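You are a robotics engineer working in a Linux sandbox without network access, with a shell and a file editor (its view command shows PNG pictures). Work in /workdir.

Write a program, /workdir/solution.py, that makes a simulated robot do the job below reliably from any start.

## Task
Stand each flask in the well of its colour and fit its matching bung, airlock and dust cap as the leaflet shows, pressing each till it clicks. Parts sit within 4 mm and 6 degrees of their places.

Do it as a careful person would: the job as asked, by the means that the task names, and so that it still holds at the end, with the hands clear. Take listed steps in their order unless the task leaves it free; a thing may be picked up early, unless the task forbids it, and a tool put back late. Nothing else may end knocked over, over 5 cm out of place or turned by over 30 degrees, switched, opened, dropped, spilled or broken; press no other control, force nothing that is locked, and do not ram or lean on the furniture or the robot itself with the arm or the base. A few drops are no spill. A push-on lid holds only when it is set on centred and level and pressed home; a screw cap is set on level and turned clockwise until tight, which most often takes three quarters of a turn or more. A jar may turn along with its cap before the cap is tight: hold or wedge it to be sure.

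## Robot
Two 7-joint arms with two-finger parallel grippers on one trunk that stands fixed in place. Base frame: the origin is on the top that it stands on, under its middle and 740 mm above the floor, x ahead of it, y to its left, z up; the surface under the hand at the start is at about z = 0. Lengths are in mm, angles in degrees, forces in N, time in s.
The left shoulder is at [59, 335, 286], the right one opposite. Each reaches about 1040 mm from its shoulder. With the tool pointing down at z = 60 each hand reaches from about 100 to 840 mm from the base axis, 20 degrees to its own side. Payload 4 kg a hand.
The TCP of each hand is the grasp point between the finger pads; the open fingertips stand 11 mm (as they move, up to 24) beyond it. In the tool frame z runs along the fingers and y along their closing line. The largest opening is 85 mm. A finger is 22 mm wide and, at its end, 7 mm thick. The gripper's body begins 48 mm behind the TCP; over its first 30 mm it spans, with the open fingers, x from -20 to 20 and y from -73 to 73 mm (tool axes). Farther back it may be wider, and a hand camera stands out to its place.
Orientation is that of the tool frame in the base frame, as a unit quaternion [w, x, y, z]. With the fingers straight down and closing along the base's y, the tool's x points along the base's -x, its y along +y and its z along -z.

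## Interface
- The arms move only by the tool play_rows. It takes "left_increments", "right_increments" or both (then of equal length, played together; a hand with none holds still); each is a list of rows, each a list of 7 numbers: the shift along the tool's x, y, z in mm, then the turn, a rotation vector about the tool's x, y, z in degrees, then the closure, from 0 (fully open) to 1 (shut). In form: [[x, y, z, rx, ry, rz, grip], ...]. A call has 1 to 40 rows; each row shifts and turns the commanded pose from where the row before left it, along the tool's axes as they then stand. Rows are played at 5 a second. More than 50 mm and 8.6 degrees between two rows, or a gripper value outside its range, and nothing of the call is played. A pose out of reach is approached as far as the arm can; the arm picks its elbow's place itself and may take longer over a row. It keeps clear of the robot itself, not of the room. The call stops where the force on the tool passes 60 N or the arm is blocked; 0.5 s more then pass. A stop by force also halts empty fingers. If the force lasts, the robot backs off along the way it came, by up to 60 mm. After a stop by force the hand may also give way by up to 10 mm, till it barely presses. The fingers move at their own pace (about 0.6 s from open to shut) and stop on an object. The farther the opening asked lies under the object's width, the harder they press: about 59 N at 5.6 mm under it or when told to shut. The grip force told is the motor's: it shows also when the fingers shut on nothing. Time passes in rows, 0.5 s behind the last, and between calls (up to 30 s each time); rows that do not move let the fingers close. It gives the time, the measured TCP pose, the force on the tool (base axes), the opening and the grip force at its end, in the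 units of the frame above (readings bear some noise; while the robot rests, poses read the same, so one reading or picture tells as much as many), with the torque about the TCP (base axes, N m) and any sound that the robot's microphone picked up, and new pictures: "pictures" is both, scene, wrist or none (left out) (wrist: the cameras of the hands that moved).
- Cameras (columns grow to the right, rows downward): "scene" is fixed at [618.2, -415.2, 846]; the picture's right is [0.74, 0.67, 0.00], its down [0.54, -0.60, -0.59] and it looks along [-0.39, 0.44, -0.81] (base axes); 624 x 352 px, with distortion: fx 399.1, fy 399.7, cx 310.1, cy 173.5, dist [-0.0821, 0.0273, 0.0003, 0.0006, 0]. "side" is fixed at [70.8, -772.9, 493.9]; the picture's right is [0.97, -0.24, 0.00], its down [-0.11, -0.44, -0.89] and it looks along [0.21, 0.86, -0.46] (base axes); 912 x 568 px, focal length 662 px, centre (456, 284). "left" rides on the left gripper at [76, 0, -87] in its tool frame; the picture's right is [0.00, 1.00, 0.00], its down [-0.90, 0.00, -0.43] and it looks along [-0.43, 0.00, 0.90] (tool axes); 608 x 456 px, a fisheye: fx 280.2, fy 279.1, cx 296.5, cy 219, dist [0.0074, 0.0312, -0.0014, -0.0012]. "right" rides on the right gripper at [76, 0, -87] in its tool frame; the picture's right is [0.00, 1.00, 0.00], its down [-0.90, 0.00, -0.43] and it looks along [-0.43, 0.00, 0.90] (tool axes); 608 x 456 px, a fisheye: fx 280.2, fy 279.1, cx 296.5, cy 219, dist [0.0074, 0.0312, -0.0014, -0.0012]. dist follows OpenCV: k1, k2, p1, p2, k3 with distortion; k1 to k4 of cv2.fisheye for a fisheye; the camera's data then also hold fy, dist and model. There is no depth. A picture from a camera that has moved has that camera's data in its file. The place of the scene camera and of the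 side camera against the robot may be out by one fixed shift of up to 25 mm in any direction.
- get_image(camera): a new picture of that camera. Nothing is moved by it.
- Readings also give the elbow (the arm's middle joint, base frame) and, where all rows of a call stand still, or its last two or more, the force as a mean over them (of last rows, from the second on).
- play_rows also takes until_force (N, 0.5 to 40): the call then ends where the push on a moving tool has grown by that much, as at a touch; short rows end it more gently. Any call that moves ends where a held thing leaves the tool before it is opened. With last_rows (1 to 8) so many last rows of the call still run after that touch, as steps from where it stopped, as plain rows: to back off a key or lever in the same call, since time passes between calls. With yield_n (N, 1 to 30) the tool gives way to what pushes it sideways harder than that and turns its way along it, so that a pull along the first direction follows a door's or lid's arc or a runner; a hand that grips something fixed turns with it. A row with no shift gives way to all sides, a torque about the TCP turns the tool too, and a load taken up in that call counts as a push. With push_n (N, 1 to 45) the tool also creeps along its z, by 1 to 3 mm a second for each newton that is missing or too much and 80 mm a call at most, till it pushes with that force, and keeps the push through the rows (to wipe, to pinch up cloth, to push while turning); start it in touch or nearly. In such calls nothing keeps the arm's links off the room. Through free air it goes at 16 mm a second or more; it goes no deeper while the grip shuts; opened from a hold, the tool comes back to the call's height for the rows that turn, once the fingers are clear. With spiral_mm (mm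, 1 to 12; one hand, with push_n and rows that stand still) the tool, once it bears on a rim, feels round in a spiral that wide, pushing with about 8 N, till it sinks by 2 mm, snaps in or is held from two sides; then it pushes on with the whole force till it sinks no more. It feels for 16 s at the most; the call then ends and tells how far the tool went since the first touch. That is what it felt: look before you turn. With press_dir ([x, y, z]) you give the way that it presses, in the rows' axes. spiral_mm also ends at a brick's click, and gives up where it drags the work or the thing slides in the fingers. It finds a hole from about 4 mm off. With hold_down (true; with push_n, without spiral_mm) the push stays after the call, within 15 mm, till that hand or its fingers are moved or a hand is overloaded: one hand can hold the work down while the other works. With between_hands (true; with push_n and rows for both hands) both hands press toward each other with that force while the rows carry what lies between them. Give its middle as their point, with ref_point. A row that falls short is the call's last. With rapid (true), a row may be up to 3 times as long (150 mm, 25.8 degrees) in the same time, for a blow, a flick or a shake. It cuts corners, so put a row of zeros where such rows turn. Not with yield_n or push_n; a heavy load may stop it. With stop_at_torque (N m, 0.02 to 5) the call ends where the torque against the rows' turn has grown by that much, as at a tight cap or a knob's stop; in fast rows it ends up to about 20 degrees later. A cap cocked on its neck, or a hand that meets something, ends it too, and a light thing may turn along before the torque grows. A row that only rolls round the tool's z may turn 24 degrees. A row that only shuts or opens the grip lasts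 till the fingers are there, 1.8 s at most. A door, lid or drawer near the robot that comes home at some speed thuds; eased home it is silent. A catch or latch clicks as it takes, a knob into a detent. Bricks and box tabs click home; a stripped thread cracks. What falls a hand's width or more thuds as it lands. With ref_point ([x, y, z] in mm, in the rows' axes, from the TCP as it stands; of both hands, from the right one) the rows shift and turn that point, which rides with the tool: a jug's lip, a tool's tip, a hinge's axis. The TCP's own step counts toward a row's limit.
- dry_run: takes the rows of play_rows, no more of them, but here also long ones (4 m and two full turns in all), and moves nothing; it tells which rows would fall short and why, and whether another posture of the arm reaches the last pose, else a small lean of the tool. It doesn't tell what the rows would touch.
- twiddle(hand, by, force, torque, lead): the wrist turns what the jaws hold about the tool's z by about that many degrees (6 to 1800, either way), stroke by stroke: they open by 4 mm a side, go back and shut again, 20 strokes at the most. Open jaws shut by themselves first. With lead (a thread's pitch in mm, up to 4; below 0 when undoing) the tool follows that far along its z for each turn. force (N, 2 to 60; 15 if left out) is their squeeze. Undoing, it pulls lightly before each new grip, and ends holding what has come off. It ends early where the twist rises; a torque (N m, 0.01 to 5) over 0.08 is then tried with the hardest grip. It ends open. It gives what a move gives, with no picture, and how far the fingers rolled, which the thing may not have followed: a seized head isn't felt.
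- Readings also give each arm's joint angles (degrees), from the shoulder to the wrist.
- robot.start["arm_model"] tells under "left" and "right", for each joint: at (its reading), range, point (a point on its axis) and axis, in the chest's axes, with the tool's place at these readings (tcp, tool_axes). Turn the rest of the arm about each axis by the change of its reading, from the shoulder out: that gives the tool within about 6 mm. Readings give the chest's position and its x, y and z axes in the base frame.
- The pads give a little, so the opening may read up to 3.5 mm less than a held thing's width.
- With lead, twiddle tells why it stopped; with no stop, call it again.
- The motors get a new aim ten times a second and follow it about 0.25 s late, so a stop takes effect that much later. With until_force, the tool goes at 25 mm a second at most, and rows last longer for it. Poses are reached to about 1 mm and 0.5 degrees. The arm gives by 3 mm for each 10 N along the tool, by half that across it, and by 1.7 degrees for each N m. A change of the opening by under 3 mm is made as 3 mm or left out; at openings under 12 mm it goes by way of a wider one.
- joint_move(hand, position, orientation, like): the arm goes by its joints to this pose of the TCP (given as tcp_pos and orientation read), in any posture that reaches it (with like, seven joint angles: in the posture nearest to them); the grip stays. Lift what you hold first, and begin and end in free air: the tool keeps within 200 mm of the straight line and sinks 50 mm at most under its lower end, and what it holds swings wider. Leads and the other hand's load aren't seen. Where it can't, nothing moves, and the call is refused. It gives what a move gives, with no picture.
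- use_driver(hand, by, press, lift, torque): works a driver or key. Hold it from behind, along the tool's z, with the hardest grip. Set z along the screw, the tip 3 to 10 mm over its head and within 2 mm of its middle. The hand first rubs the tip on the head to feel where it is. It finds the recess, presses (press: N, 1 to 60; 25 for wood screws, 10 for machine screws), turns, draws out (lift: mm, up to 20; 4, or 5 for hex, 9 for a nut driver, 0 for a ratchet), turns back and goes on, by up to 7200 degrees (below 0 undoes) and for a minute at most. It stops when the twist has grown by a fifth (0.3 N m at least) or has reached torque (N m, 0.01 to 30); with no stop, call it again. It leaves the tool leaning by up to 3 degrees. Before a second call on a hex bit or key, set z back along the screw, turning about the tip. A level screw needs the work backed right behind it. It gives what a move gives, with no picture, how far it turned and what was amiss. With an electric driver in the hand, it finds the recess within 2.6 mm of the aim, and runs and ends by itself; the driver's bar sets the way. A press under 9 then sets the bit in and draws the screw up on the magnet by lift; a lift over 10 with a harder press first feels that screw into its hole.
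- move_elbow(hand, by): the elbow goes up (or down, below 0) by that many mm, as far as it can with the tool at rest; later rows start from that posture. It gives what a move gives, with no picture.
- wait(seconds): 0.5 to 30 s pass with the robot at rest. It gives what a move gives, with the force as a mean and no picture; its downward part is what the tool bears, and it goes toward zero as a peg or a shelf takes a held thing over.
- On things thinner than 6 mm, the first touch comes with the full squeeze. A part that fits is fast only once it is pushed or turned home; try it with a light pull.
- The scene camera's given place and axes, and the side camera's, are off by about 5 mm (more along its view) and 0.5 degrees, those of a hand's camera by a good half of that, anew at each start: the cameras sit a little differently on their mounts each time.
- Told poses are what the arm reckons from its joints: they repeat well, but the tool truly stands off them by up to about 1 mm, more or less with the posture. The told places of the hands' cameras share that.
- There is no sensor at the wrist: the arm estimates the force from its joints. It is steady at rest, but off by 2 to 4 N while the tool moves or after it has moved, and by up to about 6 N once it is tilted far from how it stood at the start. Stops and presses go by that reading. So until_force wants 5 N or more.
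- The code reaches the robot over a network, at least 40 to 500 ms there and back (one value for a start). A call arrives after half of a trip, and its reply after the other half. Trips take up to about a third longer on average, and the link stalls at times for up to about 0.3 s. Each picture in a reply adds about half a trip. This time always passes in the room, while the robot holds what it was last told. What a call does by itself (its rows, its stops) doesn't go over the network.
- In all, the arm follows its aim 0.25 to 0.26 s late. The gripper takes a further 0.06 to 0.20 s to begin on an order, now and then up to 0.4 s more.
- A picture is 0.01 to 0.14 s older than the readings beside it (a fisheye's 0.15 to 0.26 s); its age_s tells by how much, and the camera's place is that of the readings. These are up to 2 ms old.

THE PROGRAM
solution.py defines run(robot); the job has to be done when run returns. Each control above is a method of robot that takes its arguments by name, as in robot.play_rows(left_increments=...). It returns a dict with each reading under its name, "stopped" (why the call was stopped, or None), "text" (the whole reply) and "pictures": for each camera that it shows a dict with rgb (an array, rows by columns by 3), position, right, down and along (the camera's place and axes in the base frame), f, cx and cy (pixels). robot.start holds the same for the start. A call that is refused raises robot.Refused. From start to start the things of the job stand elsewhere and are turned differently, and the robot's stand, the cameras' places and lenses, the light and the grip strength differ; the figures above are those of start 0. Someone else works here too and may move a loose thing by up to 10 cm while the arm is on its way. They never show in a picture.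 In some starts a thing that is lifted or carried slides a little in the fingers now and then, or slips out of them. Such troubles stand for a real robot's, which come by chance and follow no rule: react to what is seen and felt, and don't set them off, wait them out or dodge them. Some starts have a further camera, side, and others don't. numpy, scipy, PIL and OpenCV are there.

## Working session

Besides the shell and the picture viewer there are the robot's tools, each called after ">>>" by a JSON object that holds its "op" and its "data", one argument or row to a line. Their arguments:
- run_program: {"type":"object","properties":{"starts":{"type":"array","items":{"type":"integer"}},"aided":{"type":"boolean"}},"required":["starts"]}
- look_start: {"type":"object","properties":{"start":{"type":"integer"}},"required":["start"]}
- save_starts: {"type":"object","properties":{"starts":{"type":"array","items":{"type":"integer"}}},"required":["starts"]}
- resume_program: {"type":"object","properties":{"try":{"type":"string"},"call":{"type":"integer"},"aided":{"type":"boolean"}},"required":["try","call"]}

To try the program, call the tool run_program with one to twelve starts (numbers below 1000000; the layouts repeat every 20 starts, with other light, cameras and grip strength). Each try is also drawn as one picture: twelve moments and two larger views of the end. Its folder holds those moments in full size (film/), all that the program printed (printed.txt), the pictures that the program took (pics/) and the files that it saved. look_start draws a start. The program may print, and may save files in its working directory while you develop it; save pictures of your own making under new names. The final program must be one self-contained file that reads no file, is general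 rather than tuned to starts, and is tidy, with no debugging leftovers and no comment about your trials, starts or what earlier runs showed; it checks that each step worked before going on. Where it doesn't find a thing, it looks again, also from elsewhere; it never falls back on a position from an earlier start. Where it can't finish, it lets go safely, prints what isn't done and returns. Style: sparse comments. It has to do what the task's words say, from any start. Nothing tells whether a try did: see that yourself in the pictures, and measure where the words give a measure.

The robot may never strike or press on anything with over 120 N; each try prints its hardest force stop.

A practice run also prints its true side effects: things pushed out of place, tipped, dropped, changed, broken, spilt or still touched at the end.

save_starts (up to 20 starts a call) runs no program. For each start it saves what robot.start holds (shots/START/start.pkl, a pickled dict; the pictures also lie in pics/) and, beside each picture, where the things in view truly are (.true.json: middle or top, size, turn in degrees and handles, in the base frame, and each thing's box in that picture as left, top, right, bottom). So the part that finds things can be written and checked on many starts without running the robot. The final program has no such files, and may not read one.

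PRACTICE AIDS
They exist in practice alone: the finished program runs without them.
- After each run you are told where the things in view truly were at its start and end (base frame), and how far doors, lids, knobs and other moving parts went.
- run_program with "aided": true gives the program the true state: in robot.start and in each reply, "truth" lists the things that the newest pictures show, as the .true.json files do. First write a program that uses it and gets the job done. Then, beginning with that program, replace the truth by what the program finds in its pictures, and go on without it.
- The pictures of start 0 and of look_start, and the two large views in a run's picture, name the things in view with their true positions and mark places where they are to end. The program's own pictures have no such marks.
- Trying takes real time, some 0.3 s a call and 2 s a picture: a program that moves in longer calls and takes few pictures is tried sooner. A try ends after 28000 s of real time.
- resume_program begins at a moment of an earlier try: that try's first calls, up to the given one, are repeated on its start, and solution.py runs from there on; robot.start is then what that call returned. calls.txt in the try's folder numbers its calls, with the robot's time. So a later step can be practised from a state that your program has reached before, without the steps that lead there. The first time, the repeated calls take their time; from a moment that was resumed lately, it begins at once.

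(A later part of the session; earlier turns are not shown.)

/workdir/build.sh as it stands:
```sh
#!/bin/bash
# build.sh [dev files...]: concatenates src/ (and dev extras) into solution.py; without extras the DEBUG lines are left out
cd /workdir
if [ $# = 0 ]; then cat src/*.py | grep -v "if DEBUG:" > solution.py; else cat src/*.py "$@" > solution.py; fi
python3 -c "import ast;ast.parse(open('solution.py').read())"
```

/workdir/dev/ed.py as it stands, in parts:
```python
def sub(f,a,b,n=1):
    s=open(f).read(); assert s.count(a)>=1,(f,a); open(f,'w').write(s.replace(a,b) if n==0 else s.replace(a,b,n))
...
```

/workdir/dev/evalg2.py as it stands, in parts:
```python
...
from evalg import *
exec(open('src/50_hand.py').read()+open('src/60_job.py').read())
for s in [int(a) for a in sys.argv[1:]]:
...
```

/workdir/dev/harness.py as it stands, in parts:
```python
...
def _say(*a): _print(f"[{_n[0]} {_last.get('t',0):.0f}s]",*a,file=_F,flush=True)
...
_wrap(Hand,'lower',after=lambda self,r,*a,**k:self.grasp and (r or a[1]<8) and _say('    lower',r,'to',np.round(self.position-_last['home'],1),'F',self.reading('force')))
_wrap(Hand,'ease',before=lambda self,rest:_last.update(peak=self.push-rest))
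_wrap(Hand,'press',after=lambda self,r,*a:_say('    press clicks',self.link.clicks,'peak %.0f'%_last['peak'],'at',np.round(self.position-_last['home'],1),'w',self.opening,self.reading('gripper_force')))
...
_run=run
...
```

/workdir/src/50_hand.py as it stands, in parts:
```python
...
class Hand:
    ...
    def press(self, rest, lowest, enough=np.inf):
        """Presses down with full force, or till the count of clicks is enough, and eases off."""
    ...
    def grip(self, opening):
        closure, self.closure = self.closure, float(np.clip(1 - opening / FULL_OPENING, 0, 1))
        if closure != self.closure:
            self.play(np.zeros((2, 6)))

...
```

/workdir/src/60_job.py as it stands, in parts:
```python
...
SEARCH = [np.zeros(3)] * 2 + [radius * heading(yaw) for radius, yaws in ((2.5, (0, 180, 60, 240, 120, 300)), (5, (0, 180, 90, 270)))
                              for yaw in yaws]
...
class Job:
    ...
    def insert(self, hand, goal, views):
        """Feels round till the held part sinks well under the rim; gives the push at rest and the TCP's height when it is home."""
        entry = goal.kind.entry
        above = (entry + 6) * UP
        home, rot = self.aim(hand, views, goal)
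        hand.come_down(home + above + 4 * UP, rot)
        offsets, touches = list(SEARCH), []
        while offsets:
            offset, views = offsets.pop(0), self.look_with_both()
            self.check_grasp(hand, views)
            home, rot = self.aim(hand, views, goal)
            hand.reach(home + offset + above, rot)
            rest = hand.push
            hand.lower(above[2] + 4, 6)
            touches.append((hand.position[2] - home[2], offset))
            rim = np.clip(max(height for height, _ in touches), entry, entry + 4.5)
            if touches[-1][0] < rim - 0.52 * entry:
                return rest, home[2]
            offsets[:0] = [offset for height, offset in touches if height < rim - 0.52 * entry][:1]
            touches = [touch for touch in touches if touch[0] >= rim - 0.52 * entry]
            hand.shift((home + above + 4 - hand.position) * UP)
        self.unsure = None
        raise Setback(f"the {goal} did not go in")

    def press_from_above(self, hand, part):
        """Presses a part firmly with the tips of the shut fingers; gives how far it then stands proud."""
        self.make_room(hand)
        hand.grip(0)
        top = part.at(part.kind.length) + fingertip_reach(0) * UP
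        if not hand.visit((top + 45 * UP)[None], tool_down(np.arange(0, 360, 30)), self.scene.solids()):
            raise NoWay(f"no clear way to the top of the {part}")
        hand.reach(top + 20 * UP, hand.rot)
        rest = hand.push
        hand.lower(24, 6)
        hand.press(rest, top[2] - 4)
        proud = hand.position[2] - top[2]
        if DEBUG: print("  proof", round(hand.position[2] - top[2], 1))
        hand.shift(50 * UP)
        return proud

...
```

>>> {"op": "run_program", "data": {
  "starts": [126,127,128,129,130,91,132,133],
  "aided": true
}}

```text
start 126: the program crashed; ended at 389 s after 169 calls; force stops 0; side effects: none; picture: runs/039_start126/film.png
truly, at the start (base frame, mm): slate flask stand middle [340.0, 10.0, 27.0], turned -90.0 degrees; ginger flask middle [231.0, 314.0, 70.0], turned 56.0 degrees; nettle flask middle [390.0, 306.0, 70.0], turned -54.0 degrees; bramble flask middle [337.0, 208.0, 70.0], turned 170.0 degrees; rubber bung middle [73.0, -210.0, 14.0], turned -156.0 degrees; airlock middle [484.0, -18.0, 15.0], turned -27.0 degrees; dust cap middle [127.0, -83.0, 7.0], turned 18.0 degrees; rubber bung middle [240.0, 185.0, 23.0], turned -54.0 degrees; airlock middle [418.0, -295.0, 24.0], turned 95.0 degrees; dust cap middle [240.0, -270.0, 16.0], turned -123.0 degrees; rubber bung middle [158.0, 59.0, 14.0], turned 31.0 degrees; airlock middle [330.0, -317.0, 15.0], turned 158.0 degrees; dust cap middle [258.0, -69.0, 16.0], turned 178.0 degrees; airlock leaflet middle [615.0, 46.0, 133.0], turned -94.0 degrees; airlock parts board middle [305.0, 10.0, 13.0], turned -90.0 degrees; teal t-shirt middle [308.0, -539.0, 35.0], its own corners (two of the hem, then the upper outer ends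) [[333.0, -599.0, 1.0], [286.0, -548.0, 1.0], [319.0, -433.0, 1.0], [348.0, -515.0, 1.0]], the middle of its top edge [330.0, -523.0, 77.0], 17% lying open
truly, at the end (base frame, mm): slate flask stand middle [340.0, 10.0, 27.0], turned -90.0 degrees; ginger flask middle [340.0, 97.0, 88.0], turned -80.0 degrees; nettle flask middle [340.0, 11.0, 88.0], turned -105.0 degrees; bramble flask middle [82.0, 134.0, 27.0], turned 137.0 degrees; rubber bung middle [73.0, -210.0, 14.0], turned -156.0 degrees; airlock middle [484.0, -18.0, 15.0], turned -27.0 degrees; dust cap middle [127.0, -83.0, 7.0], turned 18.0 degrees; rubber bung middle [240.0, 185.0, 23.0], turned -54.0 degrees; airlock middle [418.0, -295.0, 24.0], turned 95.0 degrees; dust cap middle [240.0, -270.0, 16.0], turned -123.0 degrees; rubber bung middle [40.0, 87.0, 25.0], turned -47.0 degrees; airlock middle [330.0, -317.0, 15.0], turned 158.0 degrees; dust cap middle [258.0, -69.0, 16.0], turned 178.0 degrees
[168] Not done: yellow bung, green bung, red bung, yellow airlock, green airlock, red airlock, yellow dust cap, green dust cap, red dust cap
[168] end real 497 cpu 56
Traceback (most recent call last):
  File "solution.py", line 2068, in run
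    try: _run(robot)
         ~~~~^^^^^^^
  File "solution.py", line 1994, in run
    job.work()
    ~~~~~~~~^^
  File "solution.py", line 1974, in work
    self.step()
    ~~~~~~~~~^^
  File "solution.py", line 1964, in step
    self.handle(key, hand, due)
    ~~~~~~~~~~~^^^^^^^^^^^^^^^^
  File "solution.py", line 1902, in handle
    self.fit(hand, place, self.scene.seated(*key))
    ~~~~~~~~^^^^^^^^^^^^^^^^^^^^^^^^^^^^^^^^^^^^^^
  File "solution.py", line 1831, in fit
    hand.press(rest, height - 4, clicks + 1)
    ~~~~~~~~~~^^^^^^^^^^^^^^^^^^^^^^^^^^^^^^
  File "solution.py", line 2008, in g
    r=f(self,*a,**k)
  File "solution.py", line 1483, in press
    self.ease(rest, spot)
    ~~~~~~~~~^^^^^^^^^^^^
  File "solution.py", line 2007, in g
    if before: before(self,*a,**k)
               ~~~~~~^^^^^^^^^^^^^
TypeError: <lambda>() takes 2 positional arguments but 3 were given

start 127: the program crashed; ended at 454 s after 205 calls; force stops 0; side effects: none; picture: runs/039_start127/film.png
truly, at the start (base frame, mm): slate flask stand middle [393.0, 31.0, 27.0], turned 86.0 degrees; ginger flask middle [268.0, 313.0, 70.0], turned -74.0 degrees; nettle flask middle [196.0, 215.0, 70.0], turned -35.0 degrees; bramble flask middle [411.0, 227.0, 70.0], turned -80.0 degrees; rubber bung middle [198.0, -36.0, 23.0], turned -171.0 degrees; airlock middle [404.0, -151.0, 24.0], turned -30.0 degrees; dust cap middle [194.0, -188.0, 16.0], turned -174.0 degrees; rubber bung middle [207.0, 63.0, 23.0], turned -50.0 degrees; airlock middle [382.0, -414.0, 15.0], turned -100.0 degrees; dust cap middle [165.0, -256.0, 13.0], turned 13.0 degrees; rubber bung middle [306.0, 179.0, 23.0], turned 89.0 degrees; airlock middle [277.0, 49.0, 24.0], turned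 -142.0 degrees; dust cap middle [113.0, -115.0, 7.0], turned -81.0 degrees; airlock leaflet middle [610.0, 76.0, 133.0], turned -96.0 degrees; airlock parts board middle [312.0, 14.0, 13.0], turned -92.0 degrees
truly, at the end (base frame, mm): slate flask stand middle [393.0, 31.0, 27.0], turned 86.0 degrees; ginger flask middle [386.0, -56.0, 88.0], turned -53.0 degrees; nettle flask middle [393.0, 31.0, 88.0], turned -87.0 degrees; bramble flask middle [398.0, 120.0, 88.0], turned -100.0 degrees; rubber bung middle [198.0, -36.0, 23.0], turned -171.0 degrees; airlock middle [405.0, -152.0, 24.0], turned -88.0 degrees; dust cap middle [194.0, -188.0, 16.0], turned -174.0 degrees; rubber bung middle [152.0, 74.0, 14.0], turned -24.0 degrees; airlock middle [382.0, -414.0, 15.0], turned -100.0 degrees; dust cap middle [165.0, -256.0, 13.0], turned 13.0 degrees; rubber bung middle [306.0, 179.0, 23.0], turned 89.0 degrees; airlock middle [275.0, 48.0, 24.0], turned -154.0 degrees; dust cap middle [113.0, -115.0, 7.0], turned -81.0 degrees
[39] the red flask left the fingers; looking again
[205] Not done: yellow bung, green bung, red bung, yellow airlock, green airlock, red airlock, yellow dust cap, green dust cap, red dust cap
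[205] end real 554 cpu 55
Traceback (most recent call last):
  File "solution.py", line 2068, in run
    try: _run(robot)
         ~~~~^^^^^^^
  File "solution.py", line 1994, in run
    job.work()
    ~~~~~~~~^^
  File "solution.py", line 1974, in work
    self.step()
    ~~~~~~~~~^^
  File "solution.py", line 1964, in step
    self.handle(key, hand, due)
    ~~~~~~~~~~~^^^^^^^^^^^^^^^^
  File "solution.py", line 1902, in handle
    self.fit(hand, place, self.scene.seated(*key))
    ~~~~~~~~^^^^^^^^^^^^^^^^^^^^^^^^^^^^^^^^^^^^^^
  File "solution.py", line 1831, in fit
    hand.press(rest, height - 4, clicks + 1)
    ~~~~~~~~~~^^^^^^^^^^^^^^^^^^^^^^^^^^^^^^
  File "solution.py", line 2008, in g
    r=f(self,*a,**k)
  File "solution.py", line 1483, in press
    self.ease(rest, spot)
    ~~~~~~~~~^^^^^^^^^^^^
  File "solution.py", line 2007, in g
    if before: before(self,*a,**k)
               ~~~~~~^^^^^^^^^^^^^
TypeError: <lambda>() takes 2 positional arguments but 3 were given

start 128: the program crashed; ended at 465 s after 188 calls; force stops 0; side effects: none; picture: runs/039_start128/film.png
truly, at the start (base frame, mm): slate flask stand middle [340.0, 10.0, 27.0], turned -90.0 degrees; ginger flask middle [412.0, 303.0, 70.0], turned 34.0 degrees; nettle flask middle [178.0, 298.0, 70.0], turned 64.0 degrees; bramble flask middle [325.0, 199.0, 70.0], turned 83.0 degrees; rubber bung middle [106.0, -55.0, 14.0], turned -61.0 degrees; airlock middle [420.0, -48.0, 24.0], turned -83.0 degrees; dust cap middle [201.0, -215.0, 16.0], turned 114.0 degrees; rubber bung middle [149.0, 15.0, 15.0], turned -87.0 degrees; airlock middle [526.0, -230.0, 15.0], turned 178.0 degrees; dust cap middle [257.0, -304.0, 15.0], turned -158.0 degrees; rubber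 bung middle [224.0, 123.0, 23.0], turned -142.0 degrees; airlock middle [412.0, -282.0, 24.0], turned 93.0 degrees; dust cap middle [204.0, -104.0, 16.0], turned -54.0 degrees; airlock leaflet middle [597.0, 123.0, 133.0], turned -91.0 degrees; airlock parts board middle [305.0, 10.0, 13.0], turned -90.0 degrees; teal t-shirt middle [308.0, -539.0, 35.0], its own corners (two of the hem, then the upper outer ends) [[333.0, -599.0, 1.0], [286.0, -548.0, 1.0], [319.0, -433.0, 1.0], [348.0, -515.0, 1.0]], the middle of its top edge [330.0, -523.0, 77.0], 17% lying open
truly, at the end (base frame, mm): slate flask stand middle [340.0, 10.0, 27.0], turned -90.0 degrees; ginger flask middle [340.0, 98.0, 88.0], turned 36.0 degrees; nettle flask middle [341.0, 9.0, 88.0], turned -78.0 degrees; bramble flask middle [341.0, -79.0, 88.0], turned 18.0 degrees; rubber bung middle [344.0, 249.0, 23.0], turned 47.0 degrees; airlock middle [421.0, -51.0, 24.0], turned -77.0 degrees; dust cap middle [201.0, -215.0, 16.0], turned 114.0 degrees; rubber bung middle [149.0, 15.0, 15.0], turned -87.0 degrees; airlock middle [526.0, -230.0, 15.0], turned 178.0 degrees; dust cap middle [257.0, -305.0, 15.0], turned -158.0 degrees; rubber bung middle [224.0, 123.0, 23.0], turned -142.0 degrees; airlock middle [414.0, -282.0, 24.0], turned 12.0 degrees; dust cap middle [204.0, -104.0, 16.0], turned -54.0 degrees
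[188] Not done: yellow bung, green bung, red bung, yellow airlock, green airlock, red airlock, yellow dust cap, green dust cap, red dust cap
[188] end real 576 cpu 65
Traceback (most recent call last):
  File "solution.py", line 2068, in run
    try: _run(robot)
         ~~~~^^^^^^^
  File "solution.py", line 1994, in run
    job.work()
    ~~~~~~~~^^
  File "solution.py", line 1974, in work
    self.step()
    ~~~~~~~~~^^
  File "solution.py", line 1964, in step
    self.handle(key, hand, due)
    ~~~~~~~~~~~^^^^^^^^^^^^^^^^
  File "solution.py", line 1902, in handle
    self.fit(hand, place, self.scene.seated(*key))
    ~~~~~~~~^^^^^^^^^^^^^^^^^^^^^^^^^^^^^^^^^^^^^^
  File "solution.py", line 1831, in fit
    hand.press(rest, height - 4, clicks + 1)
    ~~~~~~~~~~^^^^^^^^^^^^^^^^^^^^^^^^^^^^^^
  File "solution.py", line 2008, in g
    r=f(self,*a,**k)
  File "solution.py", line 1483, in press
    self.ease(rest, spot)
    ~~~~~~~~~^^^^^^^^^^^^
  File "solution.py", line 2007, in g
    if before: before(self,*a,**k)
               ~~~~~~^^^^^^^^^^^^^
TypeError: <lambda>() takes 2 positional arguments but 3 were given

start 129: the program crashed; ended at 462 s after 213 calls; force stops 0; side effects: none; picture: runs/039_start129/film.png
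truly, at the start (base frame, mm): slate flask stand middle [352.0, 60.0, 27.0], turned -92.0 degrees; ginger flask middle [411.0, 457.0, 27.0], turned 176.0 degrees; nettle flask middle [210.0, 327.0, 70.0], turned 79.0 degrees; bramble flask middle [390.0, 262.0, 70.0], turned 9.0 degrees; rubber bung middle [121.0, -70.0, 14.0], turned -142.0 degrees; airlock middle [431.0, -123.0, 24.0], turned -11.0 degrees; dust cap middle [119.0, 15.0, 7.0], turned -16.0 degrees; rubber bung middle [269.0, 149.0, 23.0], turned 25.0 degrees; airlock middle [417.0, -209.0, 24.0], turned -138.0 degrees; dust cap middle [228.0, -232.0, 16.0], turned -47.0 degrees; rubber bung middle [165.0, 176.0, 16.0], turned 86.0 degrees; airlock middle [242.0, -170.0, 24.0], turned 154.0 degrees; dust cap middle [241.0, -33.0, 16.0], turned -135.0 degrees; airlock leaflet middle [600.0, 51.0, 133.0], turned -84.0 degrees; airlock parts board middle [317.0, 61.0, 13.0], turned -92.0 degrees
truly, at the end (base frame, mm): slate flask stand middle [352.0, 60.0, 27.0], turned -92.0 degrees; ginger flask middle [355.0, 147.0, 88.0], turned -158.0 degrees; nettle flask middle [353.0, 59.0, 88.0], turned -36.0 degrees; bramble flask middle [160.0, 197.0, 61.0], turned -21.0 degrees; rubber bung middle [121.0, -70.0, 14.0], turned -142.0 degrees; airlock middle [431.0, -123.0, 24.0], turned -11.0 degrees; dust cap middle [119.0, 15.0, 7.0], turned -16.0 degrees; rubber bung middle [269.0, 149.0, 23.0], turned 25.0 degrees; airlock middle [417.0, -209.0, 24.0], turned -138.0 degrees; dust cap middle [228.0, -232.0, 16.0], turned -47.0 degrees; rubber bung middle [160.0, 197.0, 124.0], turned -137.0 degrees; airlock middle [242.0, -170.0, 24.0], turned 154.0 degrees; dust cap middle [241.0, -33.0, 16.0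], turned -135.0 degrees
[85] the red flask left the fingers; looking again
[211] Not done: yellow bung, green bung, red bung, yellow airlock, green airlock, red airlock, yellow dust cap, green dust cap, red dust cap
[211] end real 549 cpu 59
Traceback (most recent call last):
  File "solution.py", line 2068, in run
    try: _run(robot)
         ~~~~^^^^^^^
  File "solution.py", line 1994, in run
    job.work()
    ~~~~~~~~^^
  File "solution.py", line 1974, in work
    self.step()
    ~~~~~~~~~^^
  File "solution.py", line 1964, in step
    self.handle(key, hand, due)
    ~~~~~~~~~~~^^^^^^^^^^^^^^^^
  File "solution.py", line 1902, in handle
    self.fit(hand, place, self.scene.seated(*key))
    ~~~~~~~~^^^^^^^^^^^^^^^^^^^^^^^^^^^^^^^^^^^^^^
  File "solution.py", line 1831, in fit
    hand.press(rest, height - 4, clicks + 1)
    ~~~~~~~~~~^^^^^^^^^^^^^^^^^^^^^^^^^^^^^^
  File "solution.py", line 2008, in g
    r=f(self,*a,**k)
  File "solution.py", line 1483, in press
    self.ease(rest, spot)
    ~~~~~~~~~^^^^^^^^^^^^
  File "solution.py", line 2007, in g
    if before: before(self,*a,**k)
               ~~~~~~^^^^^^^^^^^^^
TypeError: <lambda>() takes 2 positional arguments but 3 were given

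start 130: the program crashed; ended at 402 s after 169 calls; force stops 0; side effects: none; picture: runs/039_start130/film.png
truly, at the start (base frame, mm): slate flask stand middle [340.0, 10.0, 27.0], turned -90.0 degrees; ginger flask middle [254.0, 399.0, 27.0], turned -6.0 degrees; nettle flask middle [238.0, 3.0, 70.0], turned -175.0 degrees; bramble flask middle [363.0, 230.0, 70.0], turned -26.0 degrees; rubber bung middle [124.0, -151.0, 14.0], turned 148.0 degrees; airlock middle [429.0, -133.0, 24.0], turned 65.0 degrees; dust cap middle [207.0, -155.0, 16.0], turned -114.0 degrees; rubber bung middle [240.0, 140.0, 23.0], turned -157.0 degrees; airlock middle [367.0, -414.0, 15.0], turned -90.0 degrees; dust cap middle [191.0, -229.0, 16.0], turned 119.0 degrees; rubber bung middle [190.0, 77.0, 23.0], turned 34.0 degrees; airlock middle [422.0, -225.0, 24.0], turned -21.0 degrees; dust cap middle [103.0, -17.0, 7.0], turned 136.0 degrees; airlock leaflet middle [613.0, -55.0, 133.0], turned -92.0 degrees; airlock parts board middle [305.0, 10.0, 13.0], turned -90.0 degrees
truly, at the end (base frame, mm): slate flask stand middle [340.0, 10.0, 27.0], turned -90.0 degrees; ginger flask middle [340.0, 98.0, 88.0], turned 123.0 degrees; nettle flask middle [194.0, 174.0, 70.0], turned -126.0 degrees; bramble flask middle [339.0, -78.0, 88.0], turned -89.0 degrees; rubber bung middle [124.0, -151.0, 14.0], turned 148.0 degrees; airlock middle [429.0, -133.0, 24.0], turned 65.0 degrees; dust cap middle [207.0, -155.0, 16.0], turned -114.0 degrees; rubber bung middle [272.0, 261.0, 25.0], turned -45.0 degrees; airlock middle [367.0, -414.0, 15.0], turned -90.0 degrees; dust cap middle [191.0, -229.0, 16.0], turned 119.0 degrees; rubber bung middle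 [190.0, 77.0, 23.0], turned 34.0 degrees; airlock middle [422.0, -225.0, 24.0], turned -21.0 degrees; dust cap middle [103.0, -17.0, 7.0], turned 136.0 degrees
[168] Not done: yellow bung, green bung, red bung, yellow airlock, green airlock, red airlock, yellow dust cap, green dust cap, red dust cap
[168] end real 474 cpu 49
Traceback (most recent call last):
  File "solution.py", line 2068, in run
    try: _run(robot)
         ~~~~^^^^^^^
  File "solution.py", line 1994, in run
    job.work()
    ~~~~~~~~^^
  File "solution.py", line 1974, in work
    self.step()
    ~~~~~~~~~^^
  File "solution.py", line 1964, in step
    self.handle(key, hand, due)
    ~~~~~~~~~~~^^^^^^^^^^^^^^^^
  File "solution.py", line 1902, in handle
    self.fit(hand, place, self.scene.seated(*key))
    ~~~~~~~~^^^^^^^^^^^^^^^^^^^^^^^^^^^^^^^^^^^^^^
  File "solution.py", line 1831, in fit
    hand.press(rest, height - 4, clicks + 1)
    ~~~~~~~~~~^^^^^^^^^^^^^^^^^^^^^^^^^^^^^^
  File "solution.py", line 2008, in g
    r=f(self,*a,**k)
  File "solution.py", line 1483, in press
    self.ease(rest, spot)
    ~~~~~~~~~^^^^^^^^^^^^
  File "solution.py", line 2007, in g
    if before: before(self,*a,**k)
               ~~~~~~^^^^^^^^^^^^^
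TypeError: <lambda>() takes 2 positional arguments but 3 were given

start 91: the program crashed; ended at 370 s after 170 calls; force stops 0; side effects: none; picture: runs/039_start91/film.png
truly, at the start (base frame, mm): slate flask stand middle [340.0, 110.0, 27.0], turned -90.0 degrees; ginger flask middle [340.0, 407.0, 70.0], turned -161.0 degrees; nettle flask middle [231.0, 359.0, 70.0], turned 3.0 degrees; bramble flask middle [321.0, 313.0, 70.0], turned -50.0 degrees; rubber bung middle [68.0, 76.0, 14.0], turned 73.0 degrees; airlock middle [437.0, 230.0, 24.0], turned 0.0 degrees; dust cap middle [207.0, -59.0, 16.0], turned -27.0 degrees; rubber bung middle [243.0, 231.0, 23.0], turned 2.0 degrees; airlock middle [188.0, -154.0, 24.0], turned 142.0 degrees; dust cap middle [285.0, -205.0, 15.0], turned -1.0 degrees; rubber bung middle [177.0, 119.0, 23.0], turned 76.0 degrees; airlock middle [361.0, -316.0, 15.0], turned -99.0 degrees; dust cap middle [108.0, 10.0, 7.0], turned 128.0 degrees; airlock leaflet middle [608.0, 57.0, 133.0], turned -87.0 degrees; airlock parts board middle [305.0, 110.0, 13.0], turned -90.0 degrees
truly, at the end (base frame, mm): slate flask stand middle [344.0, 110.0, 27.0], turned -92.0 degrees; ginger flask middle [345.0, 198.0, 88.0], turned 150.0 degrees; nettle flask middle [216.0, 221.0, 70.0], turned -16.0 degrees; bramble flask middle [340.0, 22.0, 88.0], turned -133.0 degrees; rubber bung middle [68.0, 76.0, 14.0], turned 73.0 degrees; airlock middle [438.0, 233.0, 24.0], turned 29.0 degrees; dust cap middle [207.0, -59.0, 16.0], turned -27.0 degrees; rubber bung middle [216.0, 221.0, 133.0], turned 44.0 degrees; airlock middle [186.0, -156.0, 24.0], turned -133.0 degrees; dust cap middle [285.0, -205.0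, 14.0], turned -1.0 degrees; rubber bung middle [177.0, 119.0, 23.0], turned 76.0 degrees; airlock middle [361.0, -316.0, 15.0], turned -99.0 degrees; dust cap middle [108.0, 10.0, 7.0], turned 128.0 degrees
[170] Not done: yellow bung, green bung, red bung, yellow airlock, green airlock, red airlock, yellow dust cap, green dust cap, red dust cap
[170] end real 477 cpu 58
Traceback (most recent call last):
  File "solution.py", line 2068, in run
    try: _run(robot)
         ~~~~^^^^^^^
  File "solution.py", line 1994, in run
    job.work()
    ~~~~~~~~^^
  File "solution.py", line 1974, in work
    self.step()
    ~~~~~~~~~^^
  File "solution.py", line 1964, in step
    self.handle(key, hand, due)
    ~~~~~~~~~~~^^^^^^^^^^^^^^^^
  File "solution.py", line 1902, in handle
    self.fit(hand, place, self.scene.seated(*key))
    ~~~~~~~~^^^^^^^^^^^^^^^^^^^^^^^^^^^^^^^^^^^^^^
  File "solution.py", line 1831, in fit
    hand.press(rest, height - 4, clicks + 1)
    ~~~~~~~~~~^^^^^^^^^^^^^^^^^^^^^^^^^^^^^^
  File "solution.py", line 2008, in g
    r=f(self,*a,**k)
  File "solution.py", line 1483, in press
    self.ease(rest, spot)
    ~~~~~~~~~^^^^^^^^^^^^
  File "solution.py", line 2007, in g
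    if before: before(self,*a,**k)
               ~~~~~~^^^^^^^^^^^^^
TypeError: <lambda>() takes 2 positional arguments but 3 were given

start 132: the program crashed; ended at 387 s after 176 calls; force stops 0; side effects: none; picture: runs/039_start132/film.png
truly, at the start (base frame, mm): slate flask stand middle [340.0, 10.0, 27.0], turned -90.0 degrees; ginger flask middle [309.0, 308.0, 70.0], turned 14.0 degrees; nettle flask middle [225.0, 210.0, 70.0], turned -90.0 degrees; bramble flask middle [426.0, 202.0, 70.0], turned 109.0 degrees; rubber bung middle [135.0, -22.0, 14.0], turned 65.0 degrees; airlock middle [502.0, -147.0, 15.0], turned -158.0 degrees; dust cap middle [138.0, -147.0, 7.0], turned 155.0 degrees; rubber bung middle [194.0, 111.0, 23.0], turned 151.0 degrees; airlock middle [210.0, -249.0, 24.0], turned 171.0 degrees; dust cap middle [165.0, -239.0, 13.0], turned 70.0 degrees; rubber bung middle [208.0, 333.0, 14.0], turned -157.0 degrees; airlock middle [407.0, -235.0, 24.0], turned 175.0 degrees; dust cap middle [260.0, -123.0, 16.0], turned -99.0 degrees; airlock leaflet middle [621.0, -72.0, 133.0], turned -96.0 degrees; airlock parts board middle [305.0, 10.0, 13.0], turned -90.0 degrees; teal t-shirt middle [308.0, -539.0, 35.0], its own corners (two of the hem, then the upper outer ends) [[333.0, -599.0, 1.0], [286.0, -548.0, 1.0], [319.0, -433.0, 1.0], [348.0, -515.0, 1.0]], the middle of its top edge [330.0, -523.0, 77.0], 17% lying open
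truly, at the end (base frame, mm): slate flask stand middle [340.0, 10.0, 27.0], turned -90.0 degrees; ginger flask middle [109.0, 70.0, 27.0], turned 176.0 degrees; nettle flask middle [327.0, 22.0, 93.0], turned -145.0 degrees; bramble flask middle [311.0, 270.0, 36.0], turned 134.0 degrees; rubber bung middle [135.0, -22.0, 14.0], turned 65.0 degrees; airlock middle [502.0, -147.0, 15.0], turned -158.0 degrees; dust cap middle [138.0, -147.0, 7.0], turned 155.0 degrees; rubber bung middle [80.0, 119.0, 14.0], turned 22.0 degrees; airlock middle [210.0, -249.0, 24.0], turned 171.0 degrees; dust cap middle [165.0, -239.0, 13.0], turned 70.0 degrees; rubber bung middle [267.0, 225.0, 34.0], turned -46.0 degrees; airlock middle [407.0, -235.0, 24.0], turned 175.0 degrees; dust cap middle [260.0, -123.0, 16.0], turned -99.0 degrees
[176] Not done: yellow bung, green bung, red bung, yellow airlock, green airlock, red airlock, yellow dust cap, green dust cap, red dust cap
[176] end real 475 cpu 54
Traceback (most recent call last):
  File "solution.py", line 2068, in run
    try: _run(robot)
         ~~~~^^^^^^^
  File "solution.py", line 1994, in run
    job.work()
    ~~~~~~~~^^
  File "solution.py", line 1974, in work
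    self.step()
    ~~~~~~~~~^^
  File "solution.py", line 1964, in step
    self.handle(key, hand, due)
    ~~~~~~~~~~~^^^^^^^^^^^^^^^^
  File "solution.py", line 1902, in handle
    self.fit(hand, place, self.scene.seated(*key))
    ~~~~~~~~^^^^^^^^^^^^^^^^^^^^^^^^^^^^^^^^^^^^^^
  File "solution.py", line 1831, in fit
    hand.press(rest, height - 4, clicks + 1)
    ~~~~~~~~~~^^^^^^^^^^^^^^^^^^^^^^^^^^^^^^
  File "solution.py", line 2008, in g
    r=f(self,*a,**k)
  File "solution.py", line 1483, in press
    self.ease(rest, spot)
    ~~~~~~~~~^^^^^^^^^^^^
  File "solution.py", line 2007, in g
    if before: before(self,*a,**k)
               ~~~~~~^^^^^^^^^^^^^
TypeError: <lambda>() takes 2 positional arguments but 3 were given

start 133: the program crashed; ended at 450 s after 201 calls; force stops 1, the hardest at 72 N; side effects: none; picture: runs/039_start133/film.png
truly, at the start (base frame, mm): slate flask stand middle [340.0, 10.0, 27.0], turned -90.0 degrees; ginger flask middle [287.0, 312.0, 70.0], turned 45.0 degrees; nettle flask middle [93.0, 144.0, 27.0], turned -94.0 degrees; bramble flask middle [392.0, 226.0, 70.0], turned 119.0 degrees; rubber bung middle [114.0, -106.0, 14.0], turned -130.0 degrees; airlock middle [430.0, -77.0, 24.0], turned 117.0 degrees; dust cap middle [169.0, -172.0, 14.0], turned 19.0 degrees; rubber bung middle [412.0, 300.0, 23.0], turned 177.0 degrees; airlock middle [247.0, -368.0, 15.0], turned 70.0 degrees; dust cap middle [217.0, -240.0, 16.0], turned -90.0 degrees; rubber bung middle [208.0, 39.0, 23.0], turned 12.0 degrees; airlock middle [423.0, -282.0, 24.0], turned -110.0 degrees; dust cap middle [235.0, -34.0, 16.0], turned 50.0 degrees; airlock leaflet middle [623.0, 82.0, 133.0], turned -90.0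 degrees; airlock parts board middle [305.0, 10.0, 13.0], turned -90.0 degrees; teal t-shirt middle [308.0, -539.0, 35.0], its own corners (two of the hem, then the upper outer ends) [[333.0, -599.0, 1.0], [286.0, -548.0, 1.0], [319.0, -433.0, 1.0], [348.0, -515.0, 1.0]], the middle of its top edge [330.0, -523.0, 77.0], 17% lying open
truly, at the end (base frame, mm): slate flask stand middle [340.0, 10.0, 27.0], turned -90.0 degrees; ginger flask middle [340.0, 98.0, 88.0], turned 30.0 degrees; nettle flask middle [339.0, 10.0, 88.0], turned 97.0 degrees; bramble flask middle [201.0, 72.0, 70.0], turned 49.0 degrees; rubber bung middle [114.0, -106.0, 14.0], turned -130.0 degrees; airlock middle [430.0, -77.0, 24.0], turned 117.0 degrees; dust cap middle [169.0, -172.0, 14.0], turned 19.0 degrees; rubber bung middle [412.0, 300.0, 23.0], turned 177.0 degrees; airlock middle [247.0, -368.0, 15.0], turned 70.0 degrees; dust cap middle [217.0, -240.0, 16.0], turned -90.0 degrees; rubber bung middle [201.0, 72.0, 133.0], turned 44.0 degrees; airlock middle [423.0, -282.0, 24.0], turned -109.0 degrees; dust cap middle [235.0, -34.0, 16.0], turned 50.0 degrees
[201] Not done: yellow bung, green bung, red bung, yellow airlock, green airlock, red airlock, yellow dust cap, green dust cap, red dust cap
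[201] end real 562 cpu 53
Traceback (most recent call last):
  File "solution.py", line 2068, in run
    try: _run(robot)
         ~~~~^^^^^^^
  File "solution.py", line 1994, in run
    job.work()
    ~~~~~~~~^^
  File "solution.py", line 1974, in work
    self.step()
    ~~~~~~~~~^^
  File "solution.py", line 1964, in step
    self.handle(key, hand, due)
    ~~~~~~~~~~~^^^^^^^^^^^^^^^^
  File "solution.py", line 1902, in handle
    self.fit(hand, place, self.scene.seated(*key))
    ~~~~~~~~^^^^^^^^^^^^^^^^^^^^^^^^^^^^^^^^^^^^^^
  File "solution.py", line 1831, in fit
    hand.press(rest, height - 4, clicks + 1)
    ~~~~~~~~~~^^^^^^^^^^^^^^^^^^^^^^^^^^^^^^
  File "solution.py", line 2008, in g
    r=f(self,*a,**k)
  File "solution.py", line 1483, in press
    self.ease(rest, spot)
    ~~~~~~~~~^^^^^^^^^^^^
  File "solution.py", line 2007, in g
    if before: before(self,*a,**k)
               ~~~~~~^^^^^^^^^^^^^
TypeError: <lambda>() takes 2 positional arguments but 3 were given
```

```bash
cd /workdir; ./build.sh; grep -h proof runs/039_*/dbg.txt | awk '{print $NF}' | sort -n | tr '\n' ' '; grep -c snap runs/039_*/dbg.txt; python3 dev/stats.py 039
```

```text
runs/039_start126/dbg.txt:1
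runs/039_start127/dbg.txt:0
runs/039_start128/dbg.txt:0
runs/039_start129/dbg.txt:1
runs/039_start130/dbg.txt:1
runs/039_start132/dbg.txt:1
runs/039_start133/dbg.txt:1
runs/039_start91/dbg.txt:1
039_start126 bung [158 363s]   set down red bung [205.  30.  24.] [0. 0. 1.]
039_start127 flask [39 136s]    ! play_rows None stopped in row 4 (left hand): the held thing left the tool; the commanded pose is now the measured one
039_start127 bung [182 406s]   set down green bung [152.  74.  15.] [0. 0. 1.]
039_start127 bung [189 419s]   held #54 w30.7 f46.8 [152.4  73.9  92.6] t1 err [ 0.4 -0.1  0.6] t1 change [-0.6  0.4 -4.2] 0.4 deg flask at [ 0.2 -0.1]
039_start128 bung [160 398s]   set down yellow bung [343. 248.  24.] [0. 0. 1.]
039_start128 bung [168 416s]   held #46 w30.0 f48.3 [342.4 248.4 101. ] t1 err [-0.6 -0.6 -0. ] t1 change [-0.5 -0.7 -3.7] 1.1 deg flask at [0.5 1.4]
039_start129 flask [85 224s]    ! play_rows None stopped in row 5 (left hand): the held thing left the tool; the commanded pose is now the measured one
039_start129 bung [201 438s]   set down red bung [157. 120.  15.] [0. 0. 1.]
039_start129 bung [204 446s]    ! joint_move None stopped (right hand): the held thing left the tool; the commanded pose is now the measured one
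039_start130 bung [158 377s]   set down green bung [204. 188.  24.] [0. 0. 1.]
039_start130 bung [162 388s]    ! joint_move pop
039_start130 bung [165 394s]    ! play_rows thud
039_start133 flask [59 193s]     lower True to [ 0.   0.4 13.9] F [-0.4  3.3 -2.6]
039_start133 flask [67 203s]     lower True to [-0.7  0.1 13.9] F [-0.3  3.2 -3. ]
039_start133 flask [74 211s]     lower True to [ 1.6  0.7 16. ] F [ 0.8  3.9 -3.8]
039_start133 bung [191 425s]   set down red bung [202.  70.  24.] [0. 0. 1.]
039_start133 bung [194 434s]    ! joint_move None stopped (left hand): the force on the tool passed its limit at 72 N (the readings are from after the stop); th
039_start91 bung [158 341s]   set down green bung [204. 230.  24.] [0. 0. 1.]
flask     inspect sd [0.5 0.4 0.3 0. ] score>= 0.44 held mean [-0.3 -0.1  0.4  0.2] sd [0.8 0.6 0.7 0.7] touch [-0.8  0.6 16. ] press []
bung      inspect sd [0.5 0.6 0.5 0. ] score>= 0.59 held mean [-0.1 -0.1  0.4  0.1] sd [0.8 0.7 0.6 0.6] touch [-96.3   0.4   2.1] press []
```

```bash
cd /workdir; python3 - <<'EOF'
import sys; sys.path.insert(0,'dev')
from ed import *
sub('dev/harness.py',"before=lambda self,rest:_last","before=lambda self,rest,*a:_last")
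sub('dev/harness.py',"""    try: _run(robot)
""","""    try: _run(robot)
    except Exception as e:
        import traceback; _say(traceback.format_exc()); _print('CRASH',repr(e))
""")
f='src/60_job.py'
sub(f,'offsets, touches = list(SEARCH), []','offsets, touches, clicks = list(SEARCH), [], self.link.clicks')
sub(f,'if touches[-1][0] < rim - 0.52 * entry:','if touches[-1][0] < rim - 0.52 * entry or self.link.clicks > clicks:')
sub(f,'''        else:
            hand.grip(0)
            hand.press(''','''        else:
            hand.grasp = None   # from here on it must not be carried off again
            hand.grip(0)
            hand.press(''')
EOF
./build.sh dev/harness.py
```

```text
(no output)
```

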